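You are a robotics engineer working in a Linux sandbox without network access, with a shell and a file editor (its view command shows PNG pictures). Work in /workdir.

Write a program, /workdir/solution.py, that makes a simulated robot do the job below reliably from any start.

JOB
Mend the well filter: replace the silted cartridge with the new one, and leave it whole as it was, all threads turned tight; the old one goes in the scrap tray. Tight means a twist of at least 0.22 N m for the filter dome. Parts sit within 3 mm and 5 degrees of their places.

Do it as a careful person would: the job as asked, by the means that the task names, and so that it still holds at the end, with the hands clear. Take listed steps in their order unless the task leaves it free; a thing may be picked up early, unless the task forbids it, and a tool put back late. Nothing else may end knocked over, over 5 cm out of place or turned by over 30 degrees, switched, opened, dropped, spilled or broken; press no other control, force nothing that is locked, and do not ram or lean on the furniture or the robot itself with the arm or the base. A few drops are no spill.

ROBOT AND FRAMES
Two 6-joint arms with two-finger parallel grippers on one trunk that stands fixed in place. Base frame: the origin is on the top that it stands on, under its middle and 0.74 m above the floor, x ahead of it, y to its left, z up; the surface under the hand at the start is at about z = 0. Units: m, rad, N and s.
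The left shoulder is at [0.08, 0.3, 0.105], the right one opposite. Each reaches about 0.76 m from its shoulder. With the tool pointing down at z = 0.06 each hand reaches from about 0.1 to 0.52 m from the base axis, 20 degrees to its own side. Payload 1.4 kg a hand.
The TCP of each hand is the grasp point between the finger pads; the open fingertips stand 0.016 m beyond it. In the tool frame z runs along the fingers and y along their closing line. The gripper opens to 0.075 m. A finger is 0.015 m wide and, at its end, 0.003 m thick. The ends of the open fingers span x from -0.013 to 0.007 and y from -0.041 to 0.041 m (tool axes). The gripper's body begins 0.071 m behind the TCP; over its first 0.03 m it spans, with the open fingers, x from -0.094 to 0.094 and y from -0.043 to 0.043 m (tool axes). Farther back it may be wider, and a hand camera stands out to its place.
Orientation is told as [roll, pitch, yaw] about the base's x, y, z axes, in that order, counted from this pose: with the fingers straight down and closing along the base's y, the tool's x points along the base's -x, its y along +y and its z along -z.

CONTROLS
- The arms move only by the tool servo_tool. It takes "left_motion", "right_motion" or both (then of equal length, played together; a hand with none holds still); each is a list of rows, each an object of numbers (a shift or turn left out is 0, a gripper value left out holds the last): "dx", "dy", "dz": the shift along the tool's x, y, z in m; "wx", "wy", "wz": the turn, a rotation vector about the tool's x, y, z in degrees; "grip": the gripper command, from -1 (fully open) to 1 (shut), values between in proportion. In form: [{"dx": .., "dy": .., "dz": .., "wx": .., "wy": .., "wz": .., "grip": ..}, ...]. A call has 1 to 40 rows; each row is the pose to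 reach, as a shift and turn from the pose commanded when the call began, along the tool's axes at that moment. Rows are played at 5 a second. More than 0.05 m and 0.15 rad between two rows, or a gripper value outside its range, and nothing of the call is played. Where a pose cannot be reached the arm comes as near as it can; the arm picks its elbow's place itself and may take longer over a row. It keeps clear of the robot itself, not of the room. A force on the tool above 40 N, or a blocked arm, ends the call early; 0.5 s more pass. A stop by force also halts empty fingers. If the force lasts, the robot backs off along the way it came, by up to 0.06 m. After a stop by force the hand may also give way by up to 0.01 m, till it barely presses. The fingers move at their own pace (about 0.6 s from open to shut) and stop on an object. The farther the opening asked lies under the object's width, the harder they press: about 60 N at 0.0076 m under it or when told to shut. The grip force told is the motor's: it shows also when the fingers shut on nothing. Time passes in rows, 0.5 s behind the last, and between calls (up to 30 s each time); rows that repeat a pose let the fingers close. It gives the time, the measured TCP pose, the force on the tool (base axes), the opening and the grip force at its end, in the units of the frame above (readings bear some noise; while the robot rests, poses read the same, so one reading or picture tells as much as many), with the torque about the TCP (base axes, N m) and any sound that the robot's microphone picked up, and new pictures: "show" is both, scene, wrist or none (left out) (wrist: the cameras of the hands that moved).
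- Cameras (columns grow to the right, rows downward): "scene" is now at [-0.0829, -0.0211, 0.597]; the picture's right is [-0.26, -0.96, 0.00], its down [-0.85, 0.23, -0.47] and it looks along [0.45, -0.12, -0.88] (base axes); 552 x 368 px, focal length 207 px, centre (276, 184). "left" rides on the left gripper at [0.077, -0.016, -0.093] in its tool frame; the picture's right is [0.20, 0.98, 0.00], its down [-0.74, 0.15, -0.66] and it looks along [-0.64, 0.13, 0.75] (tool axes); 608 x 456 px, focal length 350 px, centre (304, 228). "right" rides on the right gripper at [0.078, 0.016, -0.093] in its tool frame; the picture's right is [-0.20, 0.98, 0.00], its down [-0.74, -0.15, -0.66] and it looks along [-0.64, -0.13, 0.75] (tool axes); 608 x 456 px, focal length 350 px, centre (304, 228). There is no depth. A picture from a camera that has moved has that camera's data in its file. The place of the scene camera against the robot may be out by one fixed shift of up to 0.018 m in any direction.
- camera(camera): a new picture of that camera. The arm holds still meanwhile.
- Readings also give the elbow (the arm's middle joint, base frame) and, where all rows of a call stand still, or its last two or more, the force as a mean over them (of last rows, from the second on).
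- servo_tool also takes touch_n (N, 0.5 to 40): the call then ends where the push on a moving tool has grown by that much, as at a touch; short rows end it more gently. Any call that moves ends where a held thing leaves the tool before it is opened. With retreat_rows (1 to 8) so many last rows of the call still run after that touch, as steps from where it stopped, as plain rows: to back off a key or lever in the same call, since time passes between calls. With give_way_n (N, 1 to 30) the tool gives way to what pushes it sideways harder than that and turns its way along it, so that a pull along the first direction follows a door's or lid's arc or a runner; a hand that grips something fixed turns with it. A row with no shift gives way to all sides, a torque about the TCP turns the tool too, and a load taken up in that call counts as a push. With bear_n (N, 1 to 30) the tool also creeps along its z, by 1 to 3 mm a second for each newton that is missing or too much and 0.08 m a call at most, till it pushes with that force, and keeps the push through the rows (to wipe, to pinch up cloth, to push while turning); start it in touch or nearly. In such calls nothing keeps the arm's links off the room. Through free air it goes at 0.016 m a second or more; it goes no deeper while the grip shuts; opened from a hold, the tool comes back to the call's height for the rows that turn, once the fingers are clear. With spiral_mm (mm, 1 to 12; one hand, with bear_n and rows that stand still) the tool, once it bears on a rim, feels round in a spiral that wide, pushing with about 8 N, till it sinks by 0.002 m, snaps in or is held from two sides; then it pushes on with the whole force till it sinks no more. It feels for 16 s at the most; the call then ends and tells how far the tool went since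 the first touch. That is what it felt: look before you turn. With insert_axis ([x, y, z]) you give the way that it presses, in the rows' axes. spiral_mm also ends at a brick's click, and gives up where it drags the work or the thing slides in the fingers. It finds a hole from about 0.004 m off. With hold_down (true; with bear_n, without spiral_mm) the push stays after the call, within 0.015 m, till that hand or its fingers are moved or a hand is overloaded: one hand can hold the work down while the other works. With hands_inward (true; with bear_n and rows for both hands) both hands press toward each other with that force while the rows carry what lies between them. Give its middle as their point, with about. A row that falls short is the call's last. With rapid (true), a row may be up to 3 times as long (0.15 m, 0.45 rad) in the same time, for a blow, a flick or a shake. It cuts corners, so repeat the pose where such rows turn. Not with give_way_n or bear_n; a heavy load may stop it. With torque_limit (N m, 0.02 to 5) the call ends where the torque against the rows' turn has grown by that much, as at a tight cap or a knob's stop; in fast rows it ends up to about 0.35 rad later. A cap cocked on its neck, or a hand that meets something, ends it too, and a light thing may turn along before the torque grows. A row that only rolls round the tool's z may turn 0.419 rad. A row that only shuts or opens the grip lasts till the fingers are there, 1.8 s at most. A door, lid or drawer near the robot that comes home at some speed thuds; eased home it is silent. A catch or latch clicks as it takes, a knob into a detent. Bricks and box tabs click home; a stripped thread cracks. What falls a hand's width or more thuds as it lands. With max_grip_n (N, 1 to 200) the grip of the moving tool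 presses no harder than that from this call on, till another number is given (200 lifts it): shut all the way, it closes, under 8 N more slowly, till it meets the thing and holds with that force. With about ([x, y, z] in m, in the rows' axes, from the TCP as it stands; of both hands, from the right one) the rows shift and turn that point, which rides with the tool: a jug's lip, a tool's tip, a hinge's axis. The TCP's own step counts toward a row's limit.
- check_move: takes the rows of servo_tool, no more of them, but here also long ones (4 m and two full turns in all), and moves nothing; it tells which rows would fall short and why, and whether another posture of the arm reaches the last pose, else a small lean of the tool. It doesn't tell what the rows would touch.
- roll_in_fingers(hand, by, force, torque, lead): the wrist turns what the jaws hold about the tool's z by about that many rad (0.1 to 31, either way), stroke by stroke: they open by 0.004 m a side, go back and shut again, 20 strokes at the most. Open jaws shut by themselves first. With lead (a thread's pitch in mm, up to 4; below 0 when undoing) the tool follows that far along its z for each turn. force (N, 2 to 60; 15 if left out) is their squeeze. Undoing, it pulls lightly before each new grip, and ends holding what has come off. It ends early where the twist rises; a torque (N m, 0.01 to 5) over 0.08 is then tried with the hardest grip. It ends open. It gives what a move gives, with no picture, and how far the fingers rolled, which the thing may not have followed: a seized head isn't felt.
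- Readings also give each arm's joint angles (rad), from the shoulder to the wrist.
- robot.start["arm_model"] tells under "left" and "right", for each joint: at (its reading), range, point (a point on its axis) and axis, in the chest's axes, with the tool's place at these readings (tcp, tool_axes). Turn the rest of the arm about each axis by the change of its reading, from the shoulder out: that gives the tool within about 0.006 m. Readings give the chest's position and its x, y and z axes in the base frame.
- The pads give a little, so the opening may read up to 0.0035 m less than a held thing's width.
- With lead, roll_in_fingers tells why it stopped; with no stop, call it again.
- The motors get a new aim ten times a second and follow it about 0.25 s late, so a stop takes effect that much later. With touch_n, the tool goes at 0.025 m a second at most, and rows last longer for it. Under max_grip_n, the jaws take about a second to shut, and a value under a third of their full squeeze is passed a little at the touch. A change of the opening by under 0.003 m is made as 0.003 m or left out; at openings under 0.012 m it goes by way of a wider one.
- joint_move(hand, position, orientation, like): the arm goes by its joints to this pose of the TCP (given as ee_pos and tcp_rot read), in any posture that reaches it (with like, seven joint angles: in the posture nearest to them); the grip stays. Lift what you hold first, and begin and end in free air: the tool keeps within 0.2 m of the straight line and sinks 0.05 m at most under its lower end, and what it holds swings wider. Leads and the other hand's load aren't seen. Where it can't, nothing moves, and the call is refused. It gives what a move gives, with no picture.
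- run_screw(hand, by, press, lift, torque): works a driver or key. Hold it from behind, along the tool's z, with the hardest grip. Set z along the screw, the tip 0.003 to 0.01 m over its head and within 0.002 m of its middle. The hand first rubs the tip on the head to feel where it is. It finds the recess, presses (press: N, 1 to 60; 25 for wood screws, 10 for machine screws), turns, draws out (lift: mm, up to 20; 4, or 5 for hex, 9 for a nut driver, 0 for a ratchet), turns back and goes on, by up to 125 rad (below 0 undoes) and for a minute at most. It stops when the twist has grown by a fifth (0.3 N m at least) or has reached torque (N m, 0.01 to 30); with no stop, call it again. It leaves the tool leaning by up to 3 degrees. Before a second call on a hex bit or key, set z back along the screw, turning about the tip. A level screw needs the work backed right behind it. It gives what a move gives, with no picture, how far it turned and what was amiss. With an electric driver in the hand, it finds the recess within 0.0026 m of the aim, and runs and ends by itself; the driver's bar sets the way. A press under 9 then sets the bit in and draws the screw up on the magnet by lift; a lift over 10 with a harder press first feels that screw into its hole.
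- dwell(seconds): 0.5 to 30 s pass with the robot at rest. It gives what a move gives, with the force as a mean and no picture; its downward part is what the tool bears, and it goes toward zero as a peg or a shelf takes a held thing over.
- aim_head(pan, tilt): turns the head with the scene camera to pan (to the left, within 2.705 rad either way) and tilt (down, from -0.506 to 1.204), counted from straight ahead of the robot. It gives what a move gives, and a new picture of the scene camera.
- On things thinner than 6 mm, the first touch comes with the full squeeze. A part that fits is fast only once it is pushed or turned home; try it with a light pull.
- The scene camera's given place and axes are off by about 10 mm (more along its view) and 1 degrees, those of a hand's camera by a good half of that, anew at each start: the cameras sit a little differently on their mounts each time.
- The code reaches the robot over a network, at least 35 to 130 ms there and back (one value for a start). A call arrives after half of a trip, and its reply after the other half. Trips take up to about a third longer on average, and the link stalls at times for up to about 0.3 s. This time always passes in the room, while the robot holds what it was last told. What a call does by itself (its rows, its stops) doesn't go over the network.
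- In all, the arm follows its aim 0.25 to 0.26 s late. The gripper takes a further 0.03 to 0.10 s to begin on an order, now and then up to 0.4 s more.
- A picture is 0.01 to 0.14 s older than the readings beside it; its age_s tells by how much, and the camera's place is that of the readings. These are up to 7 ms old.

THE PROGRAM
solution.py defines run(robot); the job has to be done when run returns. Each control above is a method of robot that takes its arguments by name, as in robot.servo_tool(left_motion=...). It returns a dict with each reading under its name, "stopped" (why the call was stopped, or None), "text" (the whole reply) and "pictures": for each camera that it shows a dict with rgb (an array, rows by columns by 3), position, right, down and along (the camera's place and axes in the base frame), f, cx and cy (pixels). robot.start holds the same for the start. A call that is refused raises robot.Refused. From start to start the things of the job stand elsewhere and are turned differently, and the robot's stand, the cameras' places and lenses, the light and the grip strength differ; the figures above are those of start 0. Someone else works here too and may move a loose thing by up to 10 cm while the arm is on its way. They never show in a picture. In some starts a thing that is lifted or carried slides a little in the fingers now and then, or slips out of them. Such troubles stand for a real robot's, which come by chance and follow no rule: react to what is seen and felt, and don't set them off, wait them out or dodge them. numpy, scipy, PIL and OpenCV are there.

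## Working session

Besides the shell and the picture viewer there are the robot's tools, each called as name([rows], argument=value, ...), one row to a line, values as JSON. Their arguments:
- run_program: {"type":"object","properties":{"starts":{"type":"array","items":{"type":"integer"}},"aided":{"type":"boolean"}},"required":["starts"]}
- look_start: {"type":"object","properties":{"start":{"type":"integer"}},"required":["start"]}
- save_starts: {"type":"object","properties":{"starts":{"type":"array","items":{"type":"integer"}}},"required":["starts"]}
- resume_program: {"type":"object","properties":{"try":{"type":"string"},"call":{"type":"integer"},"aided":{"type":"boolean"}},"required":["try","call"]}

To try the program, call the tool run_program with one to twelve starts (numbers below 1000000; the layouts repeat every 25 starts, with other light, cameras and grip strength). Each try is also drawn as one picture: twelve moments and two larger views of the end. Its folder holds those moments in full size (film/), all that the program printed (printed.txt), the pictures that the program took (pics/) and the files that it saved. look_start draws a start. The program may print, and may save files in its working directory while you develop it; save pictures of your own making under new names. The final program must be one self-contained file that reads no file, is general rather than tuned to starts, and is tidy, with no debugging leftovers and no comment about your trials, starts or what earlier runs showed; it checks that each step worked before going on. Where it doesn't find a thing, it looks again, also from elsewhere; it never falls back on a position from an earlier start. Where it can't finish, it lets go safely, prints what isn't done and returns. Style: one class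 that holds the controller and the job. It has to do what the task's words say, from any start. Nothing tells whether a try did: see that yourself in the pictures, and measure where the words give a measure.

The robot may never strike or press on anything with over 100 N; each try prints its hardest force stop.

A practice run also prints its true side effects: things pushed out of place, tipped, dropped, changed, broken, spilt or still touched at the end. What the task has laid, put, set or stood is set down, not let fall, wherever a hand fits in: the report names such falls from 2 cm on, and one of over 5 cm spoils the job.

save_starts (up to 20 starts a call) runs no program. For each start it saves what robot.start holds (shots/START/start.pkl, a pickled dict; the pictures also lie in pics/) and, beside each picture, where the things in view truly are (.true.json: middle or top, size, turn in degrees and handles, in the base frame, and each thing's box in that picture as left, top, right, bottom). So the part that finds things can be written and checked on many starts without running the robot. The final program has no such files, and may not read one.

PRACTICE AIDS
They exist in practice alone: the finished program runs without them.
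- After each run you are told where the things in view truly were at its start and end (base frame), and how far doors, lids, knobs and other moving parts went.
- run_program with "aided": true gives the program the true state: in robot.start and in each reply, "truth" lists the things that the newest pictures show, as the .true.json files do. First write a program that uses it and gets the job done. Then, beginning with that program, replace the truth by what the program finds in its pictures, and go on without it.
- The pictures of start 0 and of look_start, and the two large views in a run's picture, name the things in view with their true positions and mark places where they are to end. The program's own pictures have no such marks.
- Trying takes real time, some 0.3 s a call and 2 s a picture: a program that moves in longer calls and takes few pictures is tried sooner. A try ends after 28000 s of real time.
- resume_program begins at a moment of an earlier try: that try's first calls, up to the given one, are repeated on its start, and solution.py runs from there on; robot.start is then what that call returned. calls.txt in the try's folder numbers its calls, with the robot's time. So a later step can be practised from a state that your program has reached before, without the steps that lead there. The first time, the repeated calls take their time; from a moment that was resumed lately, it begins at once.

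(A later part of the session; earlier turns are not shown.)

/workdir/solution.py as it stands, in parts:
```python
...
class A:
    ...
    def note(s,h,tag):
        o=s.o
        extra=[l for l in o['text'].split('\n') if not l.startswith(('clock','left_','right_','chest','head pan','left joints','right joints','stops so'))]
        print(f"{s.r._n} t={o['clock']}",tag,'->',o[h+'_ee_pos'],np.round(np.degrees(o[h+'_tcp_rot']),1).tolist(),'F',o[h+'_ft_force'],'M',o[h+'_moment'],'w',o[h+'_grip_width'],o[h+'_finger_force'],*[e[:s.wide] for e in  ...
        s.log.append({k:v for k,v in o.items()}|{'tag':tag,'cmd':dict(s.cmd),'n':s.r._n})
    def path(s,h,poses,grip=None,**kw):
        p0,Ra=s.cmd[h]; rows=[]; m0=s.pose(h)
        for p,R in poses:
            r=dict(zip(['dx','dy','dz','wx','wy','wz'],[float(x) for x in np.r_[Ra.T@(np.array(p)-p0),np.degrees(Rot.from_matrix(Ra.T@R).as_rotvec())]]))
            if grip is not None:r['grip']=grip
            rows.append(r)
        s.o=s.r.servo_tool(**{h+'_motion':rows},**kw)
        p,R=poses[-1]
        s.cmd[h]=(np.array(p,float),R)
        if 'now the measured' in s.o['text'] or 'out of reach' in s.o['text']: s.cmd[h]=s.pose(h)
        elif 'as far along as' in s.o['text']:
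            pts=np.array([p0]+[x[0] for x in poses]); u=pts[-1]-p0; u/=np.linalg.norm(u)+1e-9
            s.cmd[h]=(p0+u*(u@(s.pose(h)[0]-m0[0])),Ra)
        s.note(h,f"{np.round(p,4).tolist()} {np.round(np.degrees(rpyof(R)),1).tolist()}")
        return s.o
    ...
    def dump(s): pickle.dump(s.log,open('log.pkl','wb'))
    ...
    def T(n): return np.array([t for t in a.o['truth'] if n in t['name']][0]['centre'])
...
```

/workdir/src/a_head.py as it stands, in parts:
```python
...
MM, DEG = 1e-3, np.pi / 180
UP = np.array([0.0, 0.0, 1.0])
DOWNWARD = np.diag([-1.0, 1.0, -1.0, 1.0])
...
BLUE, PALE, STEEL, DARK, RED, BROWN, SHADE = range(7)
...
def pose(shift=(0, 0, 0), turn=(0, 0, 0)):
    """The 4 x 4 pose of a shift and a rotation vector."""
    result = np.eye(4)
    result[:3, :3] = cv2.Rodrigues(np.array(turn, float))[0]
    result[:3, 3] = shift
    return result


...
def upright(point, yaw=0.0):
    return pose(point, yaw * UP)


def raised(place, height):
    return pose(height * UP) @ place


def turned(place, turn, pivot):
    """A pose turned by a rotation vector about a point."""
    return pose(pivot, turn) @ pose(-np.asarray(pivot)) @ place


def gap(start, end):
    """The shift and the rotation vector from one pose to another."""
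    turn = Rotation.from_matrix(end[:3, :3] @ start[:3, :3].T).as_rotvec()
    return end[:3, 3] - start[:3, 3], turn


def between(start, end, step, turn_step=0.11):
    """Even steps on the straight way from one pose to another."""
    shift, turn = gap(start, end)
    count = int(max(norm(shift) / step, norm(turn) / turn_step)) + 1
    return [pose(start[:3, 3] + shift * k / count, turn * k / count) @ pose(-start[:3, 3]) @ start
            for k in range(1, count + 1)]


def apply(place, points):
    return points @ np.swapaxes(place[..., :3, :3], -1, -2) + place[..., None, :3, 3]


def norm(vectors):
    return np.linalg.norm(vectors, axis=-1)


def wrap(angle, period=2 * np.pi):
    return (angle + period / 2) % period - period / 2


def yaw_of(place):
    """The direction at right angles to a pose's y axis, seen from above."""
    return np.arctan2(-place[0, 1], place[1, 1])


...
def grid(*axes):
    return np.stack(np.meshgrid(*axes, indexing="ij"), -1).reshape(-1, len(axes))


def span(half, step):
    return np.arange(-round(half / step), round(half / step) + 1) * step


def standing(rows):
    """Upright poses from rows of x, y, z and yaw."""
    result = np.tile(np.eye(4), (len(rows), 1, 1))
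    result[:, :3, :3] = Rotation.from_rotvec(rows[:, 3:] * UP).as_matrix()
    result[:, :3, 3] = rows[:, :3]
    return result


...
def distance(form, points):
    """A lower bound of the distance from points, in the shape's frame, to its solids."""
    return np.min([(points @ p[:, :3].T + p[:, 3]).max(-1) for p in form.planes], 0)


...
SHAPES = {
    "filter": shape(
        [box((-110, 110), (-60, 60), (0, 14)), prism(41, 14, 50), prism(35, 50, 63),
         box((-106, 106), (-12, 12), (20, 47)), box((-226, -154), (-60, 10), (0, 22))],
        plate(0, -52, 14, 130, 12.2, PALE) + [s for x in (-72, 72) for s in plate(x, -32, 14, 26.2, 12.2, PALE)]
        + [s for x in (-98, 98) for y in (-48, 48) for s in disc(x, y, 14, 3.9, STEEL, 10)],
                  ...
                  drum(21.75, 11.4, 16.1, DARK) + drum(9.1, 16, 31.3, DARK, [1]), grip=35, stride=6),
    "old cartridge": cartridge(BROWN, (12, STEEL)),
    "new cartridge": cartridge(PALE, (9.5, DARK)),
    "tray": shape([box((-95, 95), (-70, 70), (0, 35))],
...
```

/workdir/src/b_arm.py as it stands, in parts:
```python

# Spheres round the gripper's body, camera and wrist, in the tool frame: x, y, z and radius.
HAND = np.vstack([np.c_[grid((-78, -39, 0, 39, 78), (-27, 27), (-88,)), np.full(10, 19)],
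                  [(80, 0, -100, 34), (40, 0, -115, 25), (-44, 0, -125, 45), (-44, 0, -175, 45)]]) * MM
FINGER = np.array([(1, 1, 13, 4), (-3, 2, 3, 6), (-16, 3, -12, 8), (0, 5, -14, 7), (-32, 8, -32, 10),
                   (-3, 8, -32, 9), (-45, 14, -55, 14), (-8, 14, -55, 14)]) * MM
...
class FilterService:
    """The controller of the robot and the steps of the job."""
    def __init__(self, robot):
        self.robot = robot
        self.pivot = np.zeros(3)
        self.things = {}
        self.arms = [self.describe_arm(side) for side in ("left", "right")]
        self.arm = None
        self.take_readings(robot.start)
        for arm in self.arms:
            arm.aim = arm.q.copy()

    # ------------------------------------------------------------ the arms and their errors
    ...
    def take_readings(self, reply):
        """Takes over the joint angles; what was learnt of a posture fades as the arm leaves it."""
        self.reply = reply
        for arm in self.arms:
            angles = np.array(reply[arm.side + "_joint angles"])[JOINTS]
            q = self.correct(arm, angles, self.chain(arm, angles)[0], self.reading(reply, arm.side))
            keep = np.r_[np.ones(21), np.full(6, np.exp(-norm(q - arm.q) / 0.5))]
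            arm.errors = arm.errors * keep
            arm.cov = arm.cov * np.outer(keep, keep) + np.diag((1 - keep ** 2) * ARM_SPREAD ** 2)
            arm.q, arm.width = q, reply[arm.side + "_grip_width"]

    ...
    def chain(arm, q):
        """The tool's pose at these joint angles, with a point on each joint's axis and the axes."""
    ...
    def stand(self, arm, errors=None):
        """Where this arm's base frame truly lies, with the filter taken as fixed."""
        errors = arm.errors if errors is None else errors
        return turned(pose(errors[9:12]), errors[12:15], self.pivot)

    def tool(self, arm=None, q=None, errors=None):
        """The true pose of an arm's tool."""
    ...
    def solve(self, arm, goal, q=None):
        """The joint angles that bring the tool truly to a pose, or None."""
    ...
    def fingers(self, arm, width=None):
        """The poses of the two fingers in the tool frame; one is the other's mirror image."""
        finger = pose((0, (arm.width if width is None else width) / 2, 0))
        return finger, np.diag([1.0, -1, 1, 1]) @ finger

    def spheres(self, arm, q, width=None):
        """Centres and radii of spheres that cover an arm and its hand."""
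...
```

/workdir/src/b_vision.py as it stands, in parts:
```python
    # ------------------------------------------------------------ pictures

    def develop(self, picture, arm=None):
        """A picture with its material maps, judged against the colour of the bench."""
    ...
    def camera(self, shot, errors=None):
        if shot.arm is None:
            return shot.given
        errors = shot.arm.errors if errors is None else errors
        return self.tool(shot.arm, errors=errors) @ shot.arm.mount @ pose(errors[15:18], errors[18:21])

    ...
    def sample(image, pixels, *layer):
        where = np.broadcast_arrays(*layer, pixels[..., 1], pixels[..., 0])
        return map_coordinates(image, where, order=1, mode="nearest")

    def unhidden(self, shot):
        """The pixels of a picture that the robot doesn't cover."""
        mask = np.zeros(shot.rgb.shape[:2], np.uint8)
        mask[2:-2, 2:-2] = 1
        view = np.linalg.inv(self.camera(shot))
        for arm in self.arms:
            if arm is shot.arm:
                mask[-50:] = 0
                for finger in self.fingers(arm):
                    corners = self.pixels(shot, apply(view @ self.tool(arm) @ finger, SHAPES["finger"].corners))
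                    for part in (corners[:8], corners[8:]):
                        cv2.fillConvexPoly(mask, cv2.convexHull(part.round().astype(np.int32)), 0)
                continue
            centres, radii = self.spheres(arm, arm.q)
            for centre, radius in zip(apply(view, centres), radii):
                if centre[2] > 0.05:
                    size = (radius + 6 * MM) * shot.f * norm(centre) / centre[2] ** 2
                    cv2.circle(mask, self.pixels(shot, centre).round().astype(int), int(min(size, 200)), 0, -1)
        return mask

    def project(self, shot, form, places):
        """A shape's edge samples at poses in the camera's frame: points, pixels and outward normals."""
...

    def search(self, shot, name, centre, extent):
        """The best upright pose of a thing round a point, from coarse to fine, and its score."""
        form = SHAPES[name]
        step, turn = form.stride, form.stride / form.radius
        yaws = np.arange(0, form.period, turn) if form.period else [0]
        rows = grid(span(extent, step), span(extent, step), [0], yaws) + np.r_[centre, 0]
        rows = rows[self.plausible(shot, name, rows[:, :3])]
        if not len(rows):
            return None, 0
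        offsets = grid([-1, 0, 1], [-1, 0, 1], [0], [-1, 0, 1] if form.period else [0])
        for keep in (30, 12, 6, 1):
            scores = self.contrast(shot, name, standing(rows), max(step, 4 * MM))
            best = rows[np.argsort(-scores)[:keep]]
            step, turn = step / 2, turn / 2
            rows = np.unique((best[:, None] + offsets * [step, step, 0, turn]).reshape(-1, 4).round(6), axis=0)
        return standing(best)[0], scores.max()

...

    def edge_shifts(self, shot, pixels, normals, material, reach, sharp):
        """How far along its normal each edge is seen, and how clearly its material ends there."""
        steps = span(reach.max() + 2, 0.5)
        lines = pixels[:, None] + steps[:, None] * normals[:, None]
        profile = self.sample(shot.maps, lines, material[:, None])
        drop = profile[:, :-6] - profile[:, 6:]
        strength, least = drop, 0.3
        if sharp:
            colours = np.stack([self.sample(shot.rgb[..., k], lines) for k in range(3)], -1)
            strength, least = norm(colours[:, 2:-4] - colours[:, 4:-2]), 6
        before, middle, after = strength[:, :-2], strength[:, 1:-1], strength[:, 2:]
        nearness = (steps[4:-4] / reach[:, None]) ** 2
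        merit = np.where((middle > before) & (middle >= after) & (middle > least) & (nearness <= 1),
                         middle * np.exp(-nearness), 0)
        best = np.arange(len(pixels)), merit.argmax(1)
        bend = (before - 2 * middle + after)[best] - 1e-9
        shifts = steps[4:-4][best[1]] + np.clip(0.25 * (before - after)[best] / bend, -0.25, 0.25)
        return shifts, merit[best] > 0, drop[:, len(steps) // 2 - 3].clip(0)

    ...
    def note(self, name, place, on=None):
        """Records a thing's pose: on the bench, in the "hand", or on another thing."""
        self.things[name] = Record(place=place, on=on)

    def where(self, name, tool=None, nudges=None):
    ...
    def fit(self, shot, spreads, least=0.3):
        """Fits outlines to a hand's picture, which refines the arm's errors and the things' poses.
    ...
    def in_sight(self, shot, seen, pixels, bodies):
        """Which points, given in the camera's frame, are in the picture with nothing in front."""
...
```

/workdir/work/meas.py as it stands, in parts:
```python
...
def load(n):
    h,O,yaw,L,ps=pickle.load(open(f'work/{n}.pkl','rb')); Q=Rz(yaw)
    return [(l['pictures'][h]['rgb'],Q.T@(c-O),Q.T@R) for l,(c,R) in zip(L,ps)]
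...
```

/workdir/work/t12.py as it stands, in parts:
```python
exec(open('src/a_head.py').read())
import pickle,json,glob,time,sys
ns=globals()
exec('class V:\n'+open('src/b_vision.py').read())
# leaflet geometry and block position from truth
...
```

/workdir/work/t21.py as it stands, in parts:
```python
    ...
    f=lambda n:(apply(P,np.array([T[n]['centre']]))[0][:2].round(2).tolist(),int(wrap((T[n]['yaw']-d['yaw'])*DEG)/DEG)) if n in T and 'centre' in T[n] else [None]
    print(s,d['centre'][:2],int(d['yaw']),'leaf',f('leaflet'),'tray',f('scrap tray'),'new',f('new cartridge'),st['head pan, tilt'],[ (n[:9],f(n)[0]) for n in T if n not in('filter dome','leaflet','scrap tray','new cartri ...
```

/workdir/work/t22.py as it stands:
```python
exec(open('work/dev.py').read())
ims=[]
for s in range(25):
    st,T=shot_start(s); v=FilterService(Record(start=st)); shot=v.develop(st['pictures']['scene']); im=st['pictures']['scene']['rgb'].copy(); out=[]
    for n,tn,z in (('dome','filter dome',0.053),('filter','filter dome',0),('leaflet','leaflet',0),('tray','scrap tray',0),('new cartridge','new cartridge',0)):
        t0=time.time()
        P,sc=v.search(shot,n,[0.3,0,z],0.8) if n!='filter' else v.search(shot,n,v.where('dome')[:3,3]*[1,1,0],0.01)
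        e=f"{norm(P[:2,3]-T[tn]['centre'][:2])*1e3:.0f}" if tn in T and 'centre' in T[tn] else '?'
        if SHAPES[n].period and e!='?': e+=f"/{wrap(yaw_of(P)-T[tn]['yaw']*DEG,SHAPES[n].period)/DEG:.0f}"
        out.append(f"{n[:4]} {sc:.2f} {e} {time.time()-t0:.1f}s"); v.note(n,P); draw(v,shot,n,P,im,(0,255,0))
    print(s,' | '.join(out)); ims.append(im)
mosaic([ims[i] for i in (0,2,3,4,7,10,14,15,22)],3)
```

```bash
cd /workdir; cat > src/c_motion.py <<'E'

    # ------------------------------------------------------------ moving

    def call(self, control, **arguments):
        self.take_readings(getattr(self.robot, control)(**arguments))
        return self.reply

    def play(self, targets, grip=None, **options):
        """Takes the motors through joint targets and tells whether nothing stopped them.

        The aim keeps its lead over the motors and takes up the friction of each joint that reverses.
        """
        arm = self.arm
        aims, lead = [arm.aim], arm.aim - arm.q - FRICTION * arm.sense
        for before, q in zip([arm.q, *targets], targets):
            arm.sense = np.where(abs(q - before) > 0.08 * DEG, np.sign(q - before), arm.sense)
            aim = np.clip(q + lead + FRICTION * arm.sense, *(arm.limits + [[0.015], [-0.015]]))
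            shift, turn = gap(self.chain(arm, aims[-1])[0], self.chain(arm, aim)[0])
            aims += list(np.linspace(aims[-1], aim, int(max(norm(shift) / 0.042, norm(turn) / 0.135)) + 2)[1:])
        for first in range(0, len(aims) - 1, 40):
            start, *places = (self.chain(arm, aim)[0] for aim in aims[first:first + 41])
            steps = (gap(np.eye(4), np.linalg.inv(start) @ place) for place in places)
            rows = [dict(zip(ROW, np.r_[shift, turn / DEG].tolist()), **({"grip": grip} if grip else {}))
                    for shift, turn in steps]
            reply = self.call("servo_tool", **{arm.side + "_motion": rows}, **options)
            if reply["stopped"] or "out of reach" in reply["text"]:
                arm.aim, arm.sense = arm.q, np.zeros(6)
                return False
            arm.aim = aims[first + len(rows)]
        return True

    def posture(self, arm, goal, q=None, lean=0.0, margin=0.04):
        """Joint angles within the limits for a pose, which may lean outward to be reached, or None."""
        axis = np.cross(direction(self.bearing(arm, goal[:3, 3])), UP)
        angle = 0.0
        while angle <= lean:
            found = self.solve(arm, turned(goal, axis * angle, goal[:3, 3]), q)
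            excess = 0.1 if found is None else max((found - arm.limits[1]).max(), (arm.limits[0] - found).max()) + margin
            if excess <= 0:
                return found
            angle += max(0.4 * excess, 0.3 * DEG)
        return None

    def postures(self, places, lean):
        """Joint angles for one pose after another, or None if any is out of reach."""
        found = [self.arm.q]
        for place in places:
            found.append(self.posture(self.arm, place, found[-1], lean))
            if found[-1] is None:
                return None
        return found[1:]

    def follow(self, places, lean=12 * DEG, **options):
        targets = self.postures(places, lean)
        if targets is None:
            raise RuntimeError("a pose is out of the arm's reach")
        return self.play(targets, **options)

    def glide(self, goal, step=0.02, **options):
        return self.follow(between(self.tool(), goal, step), **options)

    def slide(self, goal, stage=0.015, **options):
        """Goes straight and slowly to a pose in stages, each of which makes up for what the last one missed."""
        return all(self.glide(place, 3 * MM, **options) for place in between(self.tool(), goal, stage))

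    def settle(self, goal, tolerance=1 * MM):
        for _ in range(5):
            if norm(gap(self.tool(), goal)[0]) < tolerance or not self.glide(goal, 3 * MM):
                break

    def squeeze(self, force):
        """Shuts the fingers with this force, or opens them wide for 0."""
        if force:
            self.play([self.arm.q] * 4, grip=1, max_grip_n=force)
        else:
            self.play([self.arm.q] * 2, grip=-1)

    # ------------------------------------------------------------ keeping clear

    @staticmethod
    def bearing(arm, point):
        return np.arctan2(*(point - arm.points[0])[1::-1])

    def carried(self):
        return [name for name in self.things if self.root(name) == "hand"]

    def root(self, name):
        """What a thing rests on in the end: the "hand", or the lowest thing of its stack."""
        while name != "hand" and self.things[name].on:
            name = self.things[name].on
        return name

    def clearance(self, arm, q, ignore=()):
        """The least gap between an arm at these joint angles, with what it holds, and all else."""
        centres, radii = (values[1:] for values in self.spheres(arm, q))
        own = len(centres) - len(HAND) - 2 * len(FINGER)
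        for name in self.carried():
            corners = apply(self.where(name, self.tool(arm, q)), SHAPES[name].corners)
            centres, radii = np.vstack([centres, corners]), np.r_[radii, np.zeros(len(corners))]
        gaps = [(centres[:, 2] - radii).min() + 15 * MM]
        for name in self.things:
            if self.root(name) not in ("hand", *ignore):
                local = apply(np.linalg.inv(self.where(name)), centres)
                gaps.append((distance(SHAPES[name], local) - radii).min() - DOUBT.get(name, 0))
        for other in self.arms:
            first = own if other is arm else 0
            balls, sizes = (values[:2] if other is arm else values for values in self.spheres(other, other.q))
            balls, sizes = np.vstack([balls, other.points[0], POLE[:, :3]]), np.r_[sizes, 0.05, POLE[:, 3]]
            gaps.append((norm(centres[first:, None] - balls) - radii[first:, None] - sizes).min() - 8 * MM)
        return min(gaps)

    def route(self, goal, height, dip):
        """Poses up, round the arm's stand at a height, and down; dip draws the middle toward the stand."""
        ends, foot = (self.tool(), goal), self.arm.points[0] * [1, 1, 0]
        tops = [raised(end, height - end[2, 3]) for end in ends]
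        bearings = [self.bearing(self.arm, end[:3, 3]) for end in ends]
        first, last = (np.linalg.inv(upright(foot, bearing)) @ top for bearing, top in zip(bearings, tops))
        sweep, radius = wrap(bearings[1] - bearings[0]), max(first[0, 3], last[0, 3])
        count = int(max(abs(sweep) * max(radius / 0.025, 9), dip / 0.008, len(between(first, last, 0.025)))) + 1
        across = []
        for share in np.linspace(0, 1, count + 1)[1:]:
            place = blend(first, last, share)
            place[0, 3] = max(place[0, 3] - dip * np.sin(np.pi * share), min(place[0, 3], 0.15))
            across.append(upright(foot, bearings[0] + sweep * share) @ place)
        return between(ends[0], tops[0], 0.02), across, between(tops[1], goal, 0.02)

    def travel(self, goal):
        """Goes to a pose by the lowest way that is clear; tells whether there is one."""
        floor, best = max(self.tool()[2, 3], goal[2, 3]), (5 * MM, None)
        for rise, dip in grid([0, 0.02, 0.04, 0.07, 0.1, 0.14], [0, 0.06, 0.13]):
            up, across, down = self.route(goal, floor + rise, dip)
            targets = self.postures(up + across + down, 25 * DEG)
            if targets is not None:
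                room = min(self.clearance(self.arm, q) for q in targets[len(up) - 1:len(up + across)])
                best = max(best, (room - 0.05 * rise, targets), key=lambda entry: entry[0])
                if room > 18 * MM:
                    break
        if best[1] is None:
            return False
        return self.play(best[1] + best[1][-1:])

    def go(self, goal):
        if not (self.travel(goal) or self.travel(goal)):
            raise RuntimeError("there is no clear way for the arm")

    @staticmethod
    def hovering(arm, heading=0.0, radius=0.29, height=0.21, tilt=17 * DEG):
        """A pose well above the bench; as it stands, the arm's place of rest."""
        return hand_pose(arm.points[0] * [1, 1, 0] + radius * direction(heading) + height * UP, heading, tilt)

    def use(self, arm):
        """Makes an arm the working one, and lets the other rest."""
        if arm is not self.arm:
            self.go(self.hovering(self.arm))
            self.arm = arm

    def approach(self, arm, name, place, tilt, headings=None):
        """The merit and the heading of the best way to hold a thing that stands at a place."""
        point = apply(place, SHAPES[name].grip[None])[0]
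        bearing, rise = self.bearing(arm, point), self.headroom(name, place)
        ignore = [self.root(name)] if self.root(name) != "filter" else []
        ignore += [other for other in ("filter", "tray") if self.stands_in(other, place)]
        best = -np.inf, None
        for heading in bearing + SWINGS if headings is None else headings:
            cost = 6 * MM * abs(wrap(heading - bearing)) + 12 * MM * abs(tilt - 10 * DEG)
            if 20 * MM - cost < best[0]:
                continue
            low = self.posture(arm, hand_pose(point, heading, tilt), arm.zero, margin=0.1)
            high = None if low is None else self.posture(arm, hand_pose(point + rise * UP, heading, tilt), low, 0, 0.08)
            if high is not None:
                room = min(20 * MM, *(self.clearance(arm, q, ignore) for q in (low, high)))
                if room > 2 * MM and room - cost > best[0]:
                    best = room - cost, heading
        return best

    def stands_in(self, name, place):
        local = apply(np.linalg.inv(self.where(name)), place[None, :3, 3])
        return distance(SHAPES[name], local)[0] < 1 * MM

    def headroom(self, name, place):
        """How far a thing has to rise from a place to be free of what is round it."""
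        top = CLEAR_HEIGHT[name] if self.stands_in("filter", place) else 0.035 if self.stands_in("tray", place) else 0.012
        return top + 12 * MM - place[2, 3]

    def plan(self, name, target):
        """The arm, the hand's tilt and its heading for taking a thing from where it is to a target."""
        place, options = self.where(name), []
        for arm in self.arms:
            ribs = None
            if name == "dome":
                bearing = self.bearing(arm, place[:3, 3])
                ribs = [bearing + wrap(yaw_of(place) - bearing, np.pi)]
            for tilt in TILTS:
                merit, heading = self.approach(arm, name, place, tilt, ribs)
                if heading is not None:
                    merit += self.approach(arm, name, target, tilt)[0] - 12 * MM * (arm is not self.arm)
                    options.append((merit, arm, tilt, heading))
        merit, *choice = max(options, key=lambda option: option[0], default=(-np.inf,))
        if merit == -np.inf:
            raise RuntimeError(f"no hand can take the {name} where it has to go")
        return choice
E
cat > src/d_job.py <<'E'

    # ------------------------------------------------------------ finding things

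    def look(self):
        side = self.arm.side
        return self.develop(self.call("camera", camera=side)["pictures"][side], self.arm)

    def overlook(self, pan=0.0):
        reply = self.call("aim_head", pan=float(self.gaze[0] + pan), tilt=float(self.gaze[1]))
        self.overviews.append(self.develop(reply["pictures"]["scene"]))
        return self.overviews[-1]

    def lookouts(self):
        """Pictures of the bench from one place after another."""
        yield self.overlook()
        if "filter" in self.things:
            toward = self.bearing(self.arm, self.pivot)
            for heading in (0, toward + 40 * DEG, toward - 40 * DEG, toward):
                if self.travel(self.hovering(self.arm, heading, 0.22)):
                    yield self.look()
                    yield self.overlook()
        for pan in (-0.6, 0.6):
            yield self.overlook(pan)

    def pick_out(self, shot, name, centre=(0.3, 0, 0), extent=0.8):
        """Searches a picture for a thing that stands on the bench, and records it if it is clearly there."""
        place, score = self.search(shot, name, centre, extent)
        if score > CLEARLY[name]:
            self.note(name, place)
        return score > CLEARLY[name]

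    def find(self, *names):
        for shot in self.lookouts():
            names = [name for name in names if not self.pick_out(shot, name)]
            if not names:
                return
        raise RuntimeError(f"the {names[0]} is nowhere to be seen")

    def find_filter(self):
        for shot in self.lookouts():
            if "leaflet" not in self.things:
                self.pick_out(shot, "leaflet")
            dome, top = self.search(shot, "dome", (0.3, 0, SEATS["dome"]), 0.7)
            place, score = self.search(shot, "filter", dome[:3, 3] * [1, 1, 0], 0.02)
            if min(top, score) > CLEARLY["filter"]:
                self.pivot = place[:3, 3]
                self.note("filter", place)
                return self.note("dome", pose(SEATS["dome"] * UP), "filter")
        raise RuntimeError("the filter is nowhere to be seen")

    def calibrate(self):
        """Learns the working arm's errors from pictures of the filter and of its own fingers."""
        arm, good = self.arm, 0
        for swing, tilt, back, height in VIEWS:
            heading = self.bearing(arm, self.pivot) + swing * DEG
            if not self.travel(hand_pose(self.pivot + height * UP - back * direction(heading), heading, tilt * DEG)):
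                continue
            shot = self.look()
            if not good:
                self.fit(shot, {"finger": FIXED})
                place, score = self.search(shot, "filter", self.pivot, 0.08, [yaw_of(self.where("filter"))])
                if score < 0.15:
                    continue
                arm.errors[9:12] -= place[:3, 3] - self.pivot
            good += self.fit(shot, {"filter": FIXED, **{name: SEATED for name in self.stack("filter")}})
        arm.calibrated = True
        if good < 3:
            raise RuntimeError("the hand's camera doesn't make out the filter")

    def stack(self, name):
        """The things that rest on a thing."""
        above = [other for other, thing in self.things.items() if thing.on == name]
        return above + [upper for other in above for upper in self.stack(other)]

    def measure(self, shot, name, spread):
        """Fits a thing, what rests on it and the filter; tells whether the thing is clearly seen."""
        spreads = {name: spread, **{other: SEATED for other in self.stack(name)}}
        return self.fit(shot, {**spreads, "filter": FIXED})

    def spot(self, name):
        """Measures with the hand's camera where a thing stands; tells whether it is there."""
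        shot, thing = self.look(), self.things[name]
        if thing.on is None and not self.pick_out(shot, name, thing.place[:3, 3] * [1, 1, 0], 0.15):
            return False
        if not self.measure(shot, name, LOOSE if thing.on is None else SEATED):
            return False
        if name == "dome":
            self.things[name].place = self.things[name].place @ pose(turn=self.rib_turn(shot) * UP)
            self.measure(shot, name, TURNING)
        return True

    def parking(self, name):
        """A bare place near the filter for a part that has come off."""
        spots = apply(self.where("filter"), grid(span(0.36, 0.03), span(0.15, 0.03), [0]))
        room = np.min([distance(SHAPES[other], apply(np.linalg.inv(self.where(other)), spots + 0.01 * UP))
                       - (0.03 if other != "filter" else 0) for other in self.things
                       if self.things[other].on is None and other != name], 0)
        radii = norm((spots - self.arm.points[0])[:, :2])
        merits = room.clip(max=0.085) - 0.12 * norm(spots - self.pivot) - 0.2 * abs(radii - 0.27)
        for index in np.argsort(-merits):
            place = upright(spots[index])
            if (room[index] > 0.05 and radii[index] > 0.17 and norm(spots[index]) > 0.13
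                    and any(self.bare(shot, spots[index]) for shot in self.overviews)
                    and self.approach(self.arm, name, place, 20 * DEG)[0] > 8 * MM):
                return place
        raise RuntimeError(f"there is no room to set the {name} down")

    # ------------------------------------------------------------ taking and setting down

    def standoff(self, name, place, heading, tilt, back):
        """A pose of the hand above and behind a thing's place, from which its camera sees that place."""
        point = apply(place, SHAPES[name].grip[None])[0] - back * direction(heading)
        return hand_pose(point + (0.045 if name == "dome" else 0.06) * UP, heading, tilt)

    def holds(self, name):
        return abs(self.arm.width - WIDTHS[name]) < 4 * MM

    def grasp(self, name, goal):
        """Lowers the open hand round a thing and shuts it; tells whether the thing is held."""
        if self.slide(goal, 0.02, touch_n=12) or norm(gap(self.tool(), goal)[0]) < 5 * MM:
            self.settle(goal, 1.5 * MM)
            self.squeeze(SQUEEZE[name])
            if self.holds(name):
                place = self.where(name)
                place = place @ pose(turn=(yaw_of(self.tool()) - yaw_of(place)) * UP)
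                self.note(name, np.linalg.inv(self.tool()) @ place, "hand")
                return True
            self.squeeze(0)
        return False

    def take(self, name, target):
        """Grasps a thing in a way that suits its target, and lifts it clear."""
        for _ in range(6):
            arm, tilt, heading = self.plan(name, target)
            self.use(arm)
            if not arm.calibrated:
                self.calibrate()
            before = self.where(name)
            self.go(self.standoff(name, before, heading, tilt, 0.03))
            if not self.spot(name):
                if self.things[name].on is None:
                    self.find(name)
                continue
            place = self.where(name)
            turn = wrap(yaw_of(place) - heading, np.pi) if name == "dome" else 0
            if norm(gap(before, place)[0]) > 0.02 or abs(turn) > 15 * DEG:
                continue
            goal = hand_pose(apply(place, SHAPES[name].grip[None])[0], heading + turn, tilt)
            self.glide(raised(goal, 0.04))
            if self.grasp(name, goal):
                self.measure(self.look(), name, HELD)
                self.slide(raised(self.tool(), self.headroom(name, place)), 0.012)
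                return
            self.glide(raised(self.tool(), 0.04))
        raise RuntimeError(f"the {name} couldn't be grasped")

    def setting(self, name, target, heading):
        """The pose of the hand in which the held thing stands upright on a target."""
        return upright(target[:3, 3], heading) @ np.linalg.inv(self.things[name].place)

    def check_hold(self, name):
        """Measures how the thing sits in the fingers."""
        if not self.holds(name):
            raise RuntimeError(f"the {name} slipped out")
        if not self.measure(self.look(), name, HELD):
            raise RuntimeError(f"the {name} isn't seen in the hand")

    def bring(self, name, target):
        """Carries the held thing to just above a target and returns the hand's heading there."""
        self.check_hold(name)
        tilt = np.arcsin(self.things[name].place[0, 2])
        held = self.things.pop(name)
        self.note(name, target)
        heading = self.approach(self.arm, name, target, abs(tilt))[1]
        self.things[name] = held
        if heading is None:
            raise RuntimeError(f"the {name} can't be brought to its place")
        self.go(raised(self.setting(name, target, heading), self.headroom(name, target)))
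        self.check_hold(name)
        return heading

    def lower(self, name, target, heading):
        """Lowers the held thing on to a target; tells whether it came to rest there."""
        self.settle(raised(self.setting(name, target, heading), self.headroom(name, target) - 5 * MM))
        self.slide(self.setting(name, target, heading), 0.012, touch_n=8)
        if self.height(name, target) < 4 * MM:
            self.slide(raised(self.tool(), -4 * MM), touch_n=6)
        return self.height(name, target) < 2.5 * MM

    def height(self, name, target):
        return self.where(name)[2, 3] - target[2, 3]

    def let_go(self, name, target, on=None):
        self.squeeze(0)
        place = upright(target[:3, 3], yaw_of(self.where(name)))
        self.note(name, np.linalg.inv(self.where(on)) @ place if on else place, on)

    def put(self, name, target, on=None):
        heading = self.bring(name, target)
        for _ in range(4):
            if self.lower(name, target, heading):
                return self.let_go(name, target, on)
            self.slide(raised(self.tool(), self.headroom(name, target) - self.height(name, target)))
            self.check_hold(name)
        raise RuntimeError(f"the {name} doesn't go into its place")

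    def move(self, name, target, on=None):
        """Moves a thing to a target and sees that it stands there."""
        self.take(name, target)
        self.put(name, target, on)
        self.slide(raised(self.tool(), 0.04), 0.02)
        self.glide(pose(0.02 * UP - 0.03 * direction(yaw_of(self.tool()))) @ self.tool())
        if not self.spot(name):
            raise RuntimeError(f"the {name} isn't where it was set down")

    def seat(self, name):
        return raised(self.where("filter"), SEATS[name])

    # ------------------------------------------------------------ the thread

    def rib_pose(self, heading, rise=0.0):
        return hand_pose(self.pivot + (self.where("dome")[2, 3] + SHAPES["dome"].grip[2] + rise) * UP, heading, 0)

    def grip_rib(self, sense):
        """Grips the dome's rib at the start of a stroke; returns the hand's heading."""
        start = self.bearing(self.arm, self.pivot) - sense * 15 * DEG
        for _ in range(3):
            heading = start + wrap(yaw_of(self.where("dome")) - start, np.pi)
            now = start + wrap(yaw_of(self.tool()) - start)
            self.follow([self.rib_pose(h, 10 * MM) for h in np.linspace(now, heading, int(abs(heading - now) / 0.12) + 2)])
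            if self.spot("dome"):
                heading += wrap(yaw_of(self.where("dome")) - heading, np.pi)
                self.settle(self.rib_pose(heading), 1.5 * MM)
                self.squeeze(SQUEEZE["dome"])
                if self.holds("dome"):
                    return heading
                self.squeeze(0)
        raise RuntimeError("the dome's rib couldn't be gripped")

    def twist(self, heading, angle, step=0.12, press=0.0, **options):
        """Turns the gripped dome along its thread; returns how far it went."""
        shares = np.linspace(0, angle, int(abs(angle) / step) + 2)[1:]
        self.follow([self.rib_pose(heading + share, share * LEAD - press) for share in shares], **options)
        angle = angle / 2 + wrap(yaw_of(self.tool()) - heading - angle / 2)
        dome = self.things["dome"]
        height = np.clip(dome.place[2, 3] + angle * LEAD, SEATS["dome"], THREAD_START)
        dome.place = upright(height * UP, heading + angle - yaw_of(self.where("filter")))
        return angle

    def unscrew(self):
        bearing, undone = self.bearing(self.arm, self.pivot), 0.0
        self.go(self.rib_pose(bearing, 0.03))
        while undone < 2 * THREAD_ANGLE:
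            heading = self.grip_rib(1)
            angle = bearing + np.pi / 2 - heading
            nearly = undone + bearing - heading > THREAD_ANGLE + 0.3
            undone += self.twist(heading, max(bearing - heading, 0.1) if nearly else angle)
            free = False
            if nearly:
                start = self.tool()
                self.glide(raised(start, 6 * MM), 2 * MM)
                free = self.tool()[2, 3] - start[2, 3] > 3.5 * MM
                self.glide(start, 2 * MM)
            self.squeeze(0)
            self.glide(raised(self.tool(), 10 * MM))
            if free:
                return
        raise RuntimeError("the dome doesn't come off its thread")

    def tighten(self):
        bearing, done = self.bearing(self.arm, self.pivot), 0.0
        self.glide(raised(self.tool(), 12 * MM))
        while done < 2 * THREAD_ANGLE:
            heading = self.grip_rib(-1)
            angle = self.twist(heading, bearing - np.pi / 2 - heading, press=1.5 * MM, torque_limit=0.25)
            done -= angle
            tight = False
            if self.reply["stopped"]:
                for _ in range(12):
                    heading += angle
                    angle = self.twist(heading, -3 * DEG, 1 * DEG)
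                    tight = self.reply[self.arm.side + "_moment"][2] > TIGHT
                    if tight:
                        break
            self.squeeze(0)
            self.glide(raised(self.tool(), 10 * MM))
            if tight:
                return
        raise RuntimeError("the dome doesn't get tight")

    # ------------------------------------------------------------ the job

    def survey(self):
        for self.arm in self.arms:
            self.glide(self.hovering(self.arm), lean=25 * DEG)
        self.find_filter()
        self.arm = min(self.arms, key=lambda arm: norm(arm.points[0] - self.pivot))
        self.calibrate()
        self.find("tray", "new cartridge")

    def open_filter(self):
        self.unscrew()
        self.move("dome", self.parking("dome"))
        self.note("screen", pose(SEATS["screen"] * UP), "filter")
        self.note("bung", pose(SEATS["bung"] * UP), "screen")
        self.move("screen", self.parking("screen"))

    def scrap_old(self):
        self.note("old cartridge", pose(SEATS["old cartridge"] * UP), "filter")
        self.move("old cartridge", raised(self.where("tray"), 4 * MM), "tray")

    def fit_new(self):
        self.move("new cartridge", self.seat("new cartridge"), "filter")

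    def close_filter(self):
        self.move("screen", self.seat("screen"), "filter")
        target = raised(self.where("filter"), THREAD_START)
        self.take("dome", target)
        self.put("dome", target, "filter")
        self.tighten()

    def work(self):
        steps = [self.survey, self.open_filter, self.scrap_old, self.fit_new, self.close_filter]
        try:
            while steps:
                steps[0]()
                steps.pop(0)
        except (RuntimeError, self.robot.Refused) as trouble:
            print(f"Stopped because {trouble}. Not done:", ", ".join(step.__name__ for step in steps))
        self.travel(self.hovering(self.arm))


def run(robot):
    FilterService(robot).work()
E
python - <<'E'
s=open('src/a_head.py').read()
s=s.replace('''def between(start, end, step, turn_step=0.11):
    """Even steps on the straight way from one pose to another."""
    shift, turn = gap(start, end)
    count = int(max(norm(shift) / step, norm(turn) / turn_step)) + 1
    return [pose(start[:3, 3] + shift * k / count, turn * k / count) @ pose(-start[:3, 3]) @ start
            for k in range(1, count + 1)]
''','''def blend(start, end, share):
    shift, turn = gap(start, end)
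    return pose(shift * share) @ turned(start, turn * share, start[:3, 3])


def between(start, end, step):
    """Even steps on the straight way from one pose to another."""
    shift, turn = gap(start, end)
    count = int(max(norm(shift) / step, norm(turn) / 0.11)) + 1
    return [blend(start, end, k / count) for k in range(1, count + 1)]


def direction(heading):
    return np.array([np.cos(heading), np.sin(heading), 0])


def hand_pose(point, heading, tilt):
    """The tool at a point, with its fingers tilted from straight down toward a heading."""
    return upright(point, heading) @ pose(turn=(0, -tilt, 0)) @ DOWNWARD
''')
open('src/a_head.py','w').write(s)
s=open('src/b_arm.py').read()
s=s.replace('''

# Spheres round''','''

# Heights of the parts' feet in the filter (the bung's in the screen), and what each must clear to come off.
SEATS = {"dome": 0.053, "screen": 0.04, "bung": 0.049, "old cartridge": 0.028, "new cartridge": 0.028}
CLEAR_HEIGHT = {"dome": 0.122, "screen": 0.098, "bung": 0.101, "old cartridge": 0.064, "new cartridge": 0.064}
WIDTHS = {"dome": 0.0125, "screen": 0.055, "bung": 0.017, "old cartridge": 0.046, "new cartridge": 0.046}
SQUEEZE = {"dome": 200, "screen": 50, "bung": 40, "old cartridge": 45, "new cartridge": 45}
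LEAD, THREAD_ANGLE = 3 * MM / (2 * np.pi), 6 * np.pi
THREAD_START = SEATS["dome"] + LEAD * THREAD_ANGLE
TIGHT = 0.7  # N m as the motors read it, which leaves room for their friction

# The score from which a search counts as a find, and the extra room left round roughly known things.
CLEARLY = {"filter": 0.28, "leaflet": 0.35, "tray": 0.3, "new cartridge": 0.65, "old cartridge": 0.3,
           "dome": 0.3, "screen": 0.3, "bung": 0.4}
DOUBT = {"leaflet": 20 * MM, "tray": 5 * MM}

# How far a thing may be from its recorded pose: shifts along and turns about its own axes.
FIXED = np.full(6, 1e-5)
SEATED = np.r_[1.5 * MM, 1.5 * MM, 1.5 * MM, 1 * DEG, 1 * DEG, 1e-5]
TURNING = np.r_[1 * MM, 1 * MM, 1 * MM, 0.3 * DEG, 0.3 * DEG, 2 * DEG]
LOOSE = np.r_[4 * MM, 4 * MM, 1e-5, 1e-5, 1e-5, 2 * DEG]
HELD = np.r_[3 * MM, 1.5 * MM, 3 * MM, 1.5 * DEG, 4 * DEG, 1e-5]

# Calibration views of the filter: swing and tilt in degrees, distance behind it and height.
VIEWS = [(0, 15, 0.07, 0.2), (40, 10, 0.07, 0.18), (70, 5, 0.06, 0.18), (0, 25, 0.07, 0.18),
         (-40, 10, 0.07, 0.18), (-70, 5, 0.06, 0.18), (0, 10, 0.04, 0.19)]
SWINGS = np.array([0, 15, -15, 30, -30, 50, -50, 70, -70, 90, -90]) * DEG
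TILTS = np.array([10, 3, 16, 22, 28, -5]) * DEG

ROW = "dx", "dy", "dz", "wx", "wy", "wz"
FRICTION = np.array([0.15, 0.15, 0.25, 0.55, 0.45, 0.6]) * DEG
POLE = np.c_[np.linspace((0, 0, 0.01), (-0.16, 0, 0.31), 10), [0.055] + [0.028] * 9]

# Spheres round''')
s=s.replace('''        self.arm = None
        self.take_readings(robot.start)
        for arm in self.arms:
            arm.aim = arm.q.copy()
''','''        self.arm = self.arms[0]
        self.gaze, self.overviews = robot.start["head pan, tilt"], []
        self.take_readings(robot.start)
        for arm in self.arms:
            arm.aim, arm.sense = arm.q, np.zeros(6)
''')
open('src/b_arm.py','w').write(s)
s=open('src/b_vision.py').read()
s=s.replace('''            centres, radii = self.spheres(arm, arm.q)
            for centre, radius in zip(apply(view, centres), radii):
                if centre[2] > 0.05:
                    size = (radius + 6 * MM) * shot.f * norm(centre) / centre[2] ** 2
                    cv2.circle(mask, self.pixels(shot, centre).round().astype(int), int(min(size, 200)), 0, -1)
        return mask''','''        balls = np.vstack([POLE] + [np.c_[self.spheres(arm, arm.q)] for arm in self.arms if arm is not shot.arm])
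        for centre, radius in zip(apply(view, balls[:, :3]), balls[:, 3]):
            if centre[2] > 0.05:
                size = (radius + 6 * MM) * shot.f * norm(centre) / centre[2] ** 2
                cv2.circle(mask, self.pixels(shot, centre).round().astype(int), int(min(size, 200)), 0, -1)
        return mask''')
s=s.replace('''        for arm in self.arms:
            if arm is shot.arm:
                mask[-50:] = 0
                for finger in self.fingers(arm):
                    corners = self.pixels(shot, apply(view @ self.tool(arm) @ finger, SHAPES["finger"].corners))
                    for part in (corners[:8], corners[8:]):
                        cv2.fillConvexPoly(mask, cv2.convexHull(part.round().astype(np.int32)), 0)
                continue
''','''        if shot.arm:
            mask[-50:] = 0
            for finger in self.fingers(shot.arm):
                corners = self.pixels(shot, apply(view @ self.tool(shot.arm) @ finger, SHAPES["finger"].corners))
                for part in (corners[:8], corners[8:]):
                    cv2.fillConvexPoly(mask, cv2.convexHull(part.round().astype(np.int32)), 0)
''')
s=s.replace('''    def search(self, shot, name, centre, extent):''','''    def search(self, shot, name, centre, extent, yaws=None):''')
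s=s.replace('''        yaws = np.arange(0, form.period, turn) if form.period else [0]
''','''        yaws = yaws or np.arange(0, form.period + 1e-6, turn)
''')
s=s.replace("            return None, 0\n","            return pose(centre), 0\n")
s=s.replace('''    def edge_shifts(self''','''    def rib_turn(self, shot):
        """How far the dome's rib is seen turned from its recorded pose."""
        form, turns = SHAPES["dome"], span(np.pi / 2, 1.5 * DEG)
        places = np.linalg.inv(self.camera(shot)) @ self.where("dome") @ standing(grid([0], [0], [0], turns))
        _, pixels, normals = (values[:, form.material == SHADE] for values in self.project(shot, form, places))
        inside, outside = (self.sample(shot.light, pixels + side * normals) for side in (-1.5, 1.5))
        blue = self.sample(shot.maps[BLUE], pixels - 2 * normals) * self.sample(shot.open, pixels)
        return turns[(abs(inside - outside).clip(max=0.25) * blue).sum(1).argmax()]

    def bare(self, shot, point, radius=0.055):
        """Whether a picture shows nothing but the bench round a point."""
        offsets = grid(span(radius, 0.005), span(radius, 0.005), [0])
        seen = apply(np.linalg.inv(self.camera(shot)), point + offsets[norm(offsets) < radius])
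        pixels = self.pixels(shot, seen)
        covered = self.sample(shot.maps[[BLUE, STEEL, DARK, RED]].max(0), pixels) > 0.5
        return (covered | (self.sample(shot.open, pixels) == 0)).mean() < 0.08

    def edge_shifts(self''')
open('src/b_vision.py','w').write(s)
E
cat > work/debug.py <<'E'


# ======================================================== development hooks
import pickle, time, traceback, os
np.set_printoptions(suppress=True, linewidth=200, precision=1)
_TN={'dome':('filter dome',.0485),'screen':('wire screen',.0305),'bung':('sealing bung',.017),'old cartridge':('silted cartridge',.035),'new cartridge':('new cartridge',.035),'tray':('scrap tray',.0175)}
_D=Record(n=0,truth={},T0=None,log=open('log.txt','w'),t0=time.time(),k=0,states={})
def _say(*a): print(_D.n,*a,file=_D.log,flush=True)
def _true(v,name):
    t=_D.truth.get(_TN.get(name,('',))[0])
    if not t or _D.T0 is None or 'filter' not in v.things: return None
    W=v.where('filter')@np.linalg.inv(_D.T0)
    return apply(W,np.array([t['centre']]))[0],t.get('tilt'),t['yaw']*DEG+yaw_of(W)
def _err(v,name):
    t=_true(v,name)
    if t is None or name not in v.things: return ''
    P=v.where(name); c=apply(P,np.array([[0,0,_TN[name][1]]]))[0]
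    return f"err{(c-t[0])*1e3} tilt {np.degrees(np.arccos(min(1,P[2,2]))):.1f}/{t[1]}"+(f" dyaw {wrap(yaw_of(P)-t[2],np.pi)/DEG:.0f}" if name in('dome','tray') else '')
def _wrap(name,fn):
    old=getattr(FilterService,name); setattr(FilterService,name,lambda self,*a,**k:fn(old,self,*a,**k))
def _call(old,v,control,**k):
    _D.n+=1; r=old(v,control,**k)
    for t in r.get('truth',[]):
        if 'centre' in t:
            o=_D.truth.get(t['name']); _D.truth[t['name']]=t
    if control=='servo_tool':
        h=v.arm.side; T=v.tool(); held=v.carried()
        extra=[l for l in r['text'].split('\n') if not l.startswith(('clock','left_','right_','chest','head pan','left joints','right joints','stops so'))]
        tr=''.join(f" [{n[:4]} {(_true(v,n)[0]-v.pivot)*1e3} t{_true(v,n)[1]}]" for n in held if _true(v,n))
        _say(f"  t={r['clock']:.0f} {h[0]} n={len(k[h+'_motion'])}",*[f"{a}={b}" for a,b in k.items() if not a.endswith('motion')],(T[:3,3]-v.pivot)*1e3,f"yaw {yaw_of(T)/DEG:.0f} tilt {np.degrees(np.arccos(min(1,-T[2,2]))):.1f}",'F',np.round(r[h+'_ft_force']).astype(int),'Mz',r[h+'_moment'][2],'w',r[h+'_grip_width'],tr,*[e[:110] for e in extra if e.strip()])
    return r
_wrap('call',_call)
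def _fit(old,v,shot,spreads,*a,**k):
    before={n:v.where(n) for n in spreads if n in v.things}; T=v.tool()
    ok=old(v,shot,spreads,*a,**k); name=next(iter(spreads))
    _say('  fit',ok,{n[:6]:round(float(c),2) for n,c in getattr(v,'clarity',{}).items()},'tool',gap(T,v.tool())[0]*1e3,'moved',(gap(before[name],v.where(name))[0]*1e3 if name in before else ''),_err(v,name))
    im=(255*(shot.rgb/255.)**0.8).astype(np.uint8); view=np.linalg.inv(v.camera(shot))
    B=[(n,view@v.where(n)) for n in v.things]+[('finger',view@v.tool(shot.arm)@f) for f in v.fingers(shot.arm)]
    for n,p in B:
        seen,px,_=[x[0] for x in v.project(shot,SHAPES[n],p[None])]
        for u in px[v.in_sight(shot,seen,px,B)]: cv2.circle(im,u.round().astype(int),1 if n==name else 0,(0,255,0) if ok else (255,0,255),-1)
    cv2.imwrite(f'fit{_D.n:04d}.jpg',im[...,::-1]); return ok
_wrap('fit',_fit)
def _search(old,v,shot,name,*a,**k):
    P,s=old(v,shot,name,*a,**k); _say('  search',name,'hand' if shot.arm else 'scene',round(float(s),2),(P[:3,3]-v.pivot)*1e3,round(yaw_of(P)/DEG)); return P,s
_wrap('search',_search)
def _fmt(x):
    if isinstance(x,np.ndarray) and x.shape==(4,4): return f"@{x[:3,3]*1e3}"
    if isinstance(x,Record): return getattr(x,'side','shot')
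    if isinstance(x,(float,np.floating)): return f"{x:.3f}"
    if isinstance(x,(list,tuple)): return '('+' '.join(map(_fmt,x))+')'
    return str(x)
def _trace(name,show_in=True):
    def fn(old,v,*a,**k):
        if show_in: _say(name.upper(),*map(_fmt,a),f"[{time.time()-_D.t0:.0f}s]")
        r=old(v,*a,**k)
        if r is not None and r is not True: _say(name,'->',_fmt(r))
        return r
    if hasattr(FilterService,name): _wrap(name,fn)
for _n in 'calibrate find take put bring lower grasp unscrew tighten let_go recover stand_up'.split(): _trace(_n)
for _n in 'plan parking travel twist'.split(): _trace(_n,False)
def _step(name):
    def fn(old,v,*a,**k):
        d=dict(vars(v)); d.pop('robot'); d['reply']={k:x for k,x in d['reply'].items() if k!='pictures'}
        pickle.dump((d,_D.n,_D.T0,_D.truth),open(f'state_{name}.pkl','wb')); _say('=====',name); return old(v,*a,**k)
    _wrap(name,fn)
_STEPS=['survey','open_filter','scrap_old','fit_new','close_filter']
for _n in _STEPS: _step(_n)
def run(robot):
    try:
        if 'RESUME' in globals():
            d,_D.n,_D.T0,_D.truth=pickle.load(open(f'/workdir/runs/{RESUME[0]}/state_{RESUME[1]}.pkl','rb'))
            v=FilterService.__new__(FilterService); vars(v).update(d); v.robot=robot
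            for n in _STEPS[:_STEPS.index(RESUME[1])]: setattr(v,n,lambda:None)
        else:
            v=FilterService(robot)
            for t in robot.start.get('truth',[]):
                if 'centre' in t: _D.truth[t['name']]=t
            if 'filter dome' in _D.truth: t=_D.truth['filter dome']; _D.T0=upright([*t['centre'][:2],0],t['yaw']*DEG)
        v.work()
    except Exception:
        _say(traceback.format_exc()); print(traceback.format_exc()[-700:])
    print('calls',_D.n,'real',round(time.time()-_D.t0))
E
cat > mk.sh <<'E'
#!/bin/bash
cd /workdir
if [ "$1" = final ]; then cat src/*.py > solution.py; else cat src/*.py work/debug.py > solution.py; [ -n "$1" ] && echo "RESUME=('$1','$2')" >> solution.py; fi
python -m pyflakes solution.py 2>/dev/null | grep -v "imported but\|redefinition\|RESUME\|never used" ; python -c "import ast;ast.parse(open('solution.py').read())"
E
chmod +x mk.sh; ./mk.sh; python work/t22.py | cut -c1-150 | sed -n '4p;8,9p;16p'
```

```text
3 dome 0.57 19 1.2s | filt 0.52 22/-0 0.2s | leaf 0.82 30/0 0.6s | tray 0.14 120/-84 1.7s | new  0.53 ? 0.6s
7 dome 0.38 21 1.1s | filt 0.49 23/0 0.2s | leaf 0.62 29/1 0.5s | tray 0.09 21/4 1.6s | new  0.48 406 0.6s
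8 dome 0.40 579 1.1s | filt 0.01 579/13 0.2s | leaf 0.50 28/-0 0.6s | tray 0.13 48/-32 1.6s | new  0.77 27 0.6s
15 dome 0.32 18 1.0s | filt 0.39 11/-1 0.2s | leaf 0.67 24/-1 0.5s | tray 0.53 21/-0 1.6s | new  0.35 67 0.6s
```

run_program(starts=[1], aided=true)

```text
start 1: the program ran to its end; ended at 10 s after 5 calls; force stops 0; side effects: none; picture: runs/014_start1/film.png
truly, at the start (base frame, m): new cartridge middle [0.409, -0.229, 0.035], turned 39.0 degrees; wire screen middle [0.247, -0.177, 0.071], turned -45.0 degrees; filter dome middle [0.247, -0.177, 0.102], turned -45.0 degrees; scrap tray middle [0.537, -0.438, 0.018], turned -45.0 degrees; leaflet middle [0.532, -0.028, 0.133], turned -37.0 degrees
truly, at the end (base frame, m): new cartridge middle [0.409, -0.229, 0.035], turned 39.0 degrees; wire screen middle [0.247, -0.177, 0.071], turned -45.0 degrees; sealing bung middle [0.247, -0.177, 0.106], turned -45.0 degrees; filter dome middle [0.247, -0.177, 0.102], turned -45.0 degrees; silted cartridge middle [0.247, -0.177, 0.063], turned -45.0 degrees; scrap top [0.537, -0.438, 0.004], turned -45.0 degrees; leaflet middle [0.532, -0.028, 0.133], turned -37.0 degrees
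n <lambda>
    old=getattr(FilterService,name); setattr(FilterService,name,lambda self,*a,**k:fn(old,self,*a,**k))
                                                                                   ~~^^^^^^^^^^^^^^^^^
  File "solution.py", line 1169, in _call
    _D.n+=1; r=old(v,control,**k)
               ~~~^^^^^^^^^^^^^^^
  File "solution.py", line 617, in call
    self.take_readings(getattr(self.robot, control)(**arguments))
    ~~~~~~~~~~~~~~~~~~^^^^^^^^^^^^^^^^^^^^^^^^^^^^^^^^^^^^^^^^^^^
  File "solution.py", line 327, in take_readings
    angles = np.array(reply[arm.side + "_joint angles"])[JOINTS]
                      ~~~~~^^^^^^^^^^^^^^^^^^^^^^^^^^^^
KeyError: 'left_joint angles'

calls 5 real 13
```

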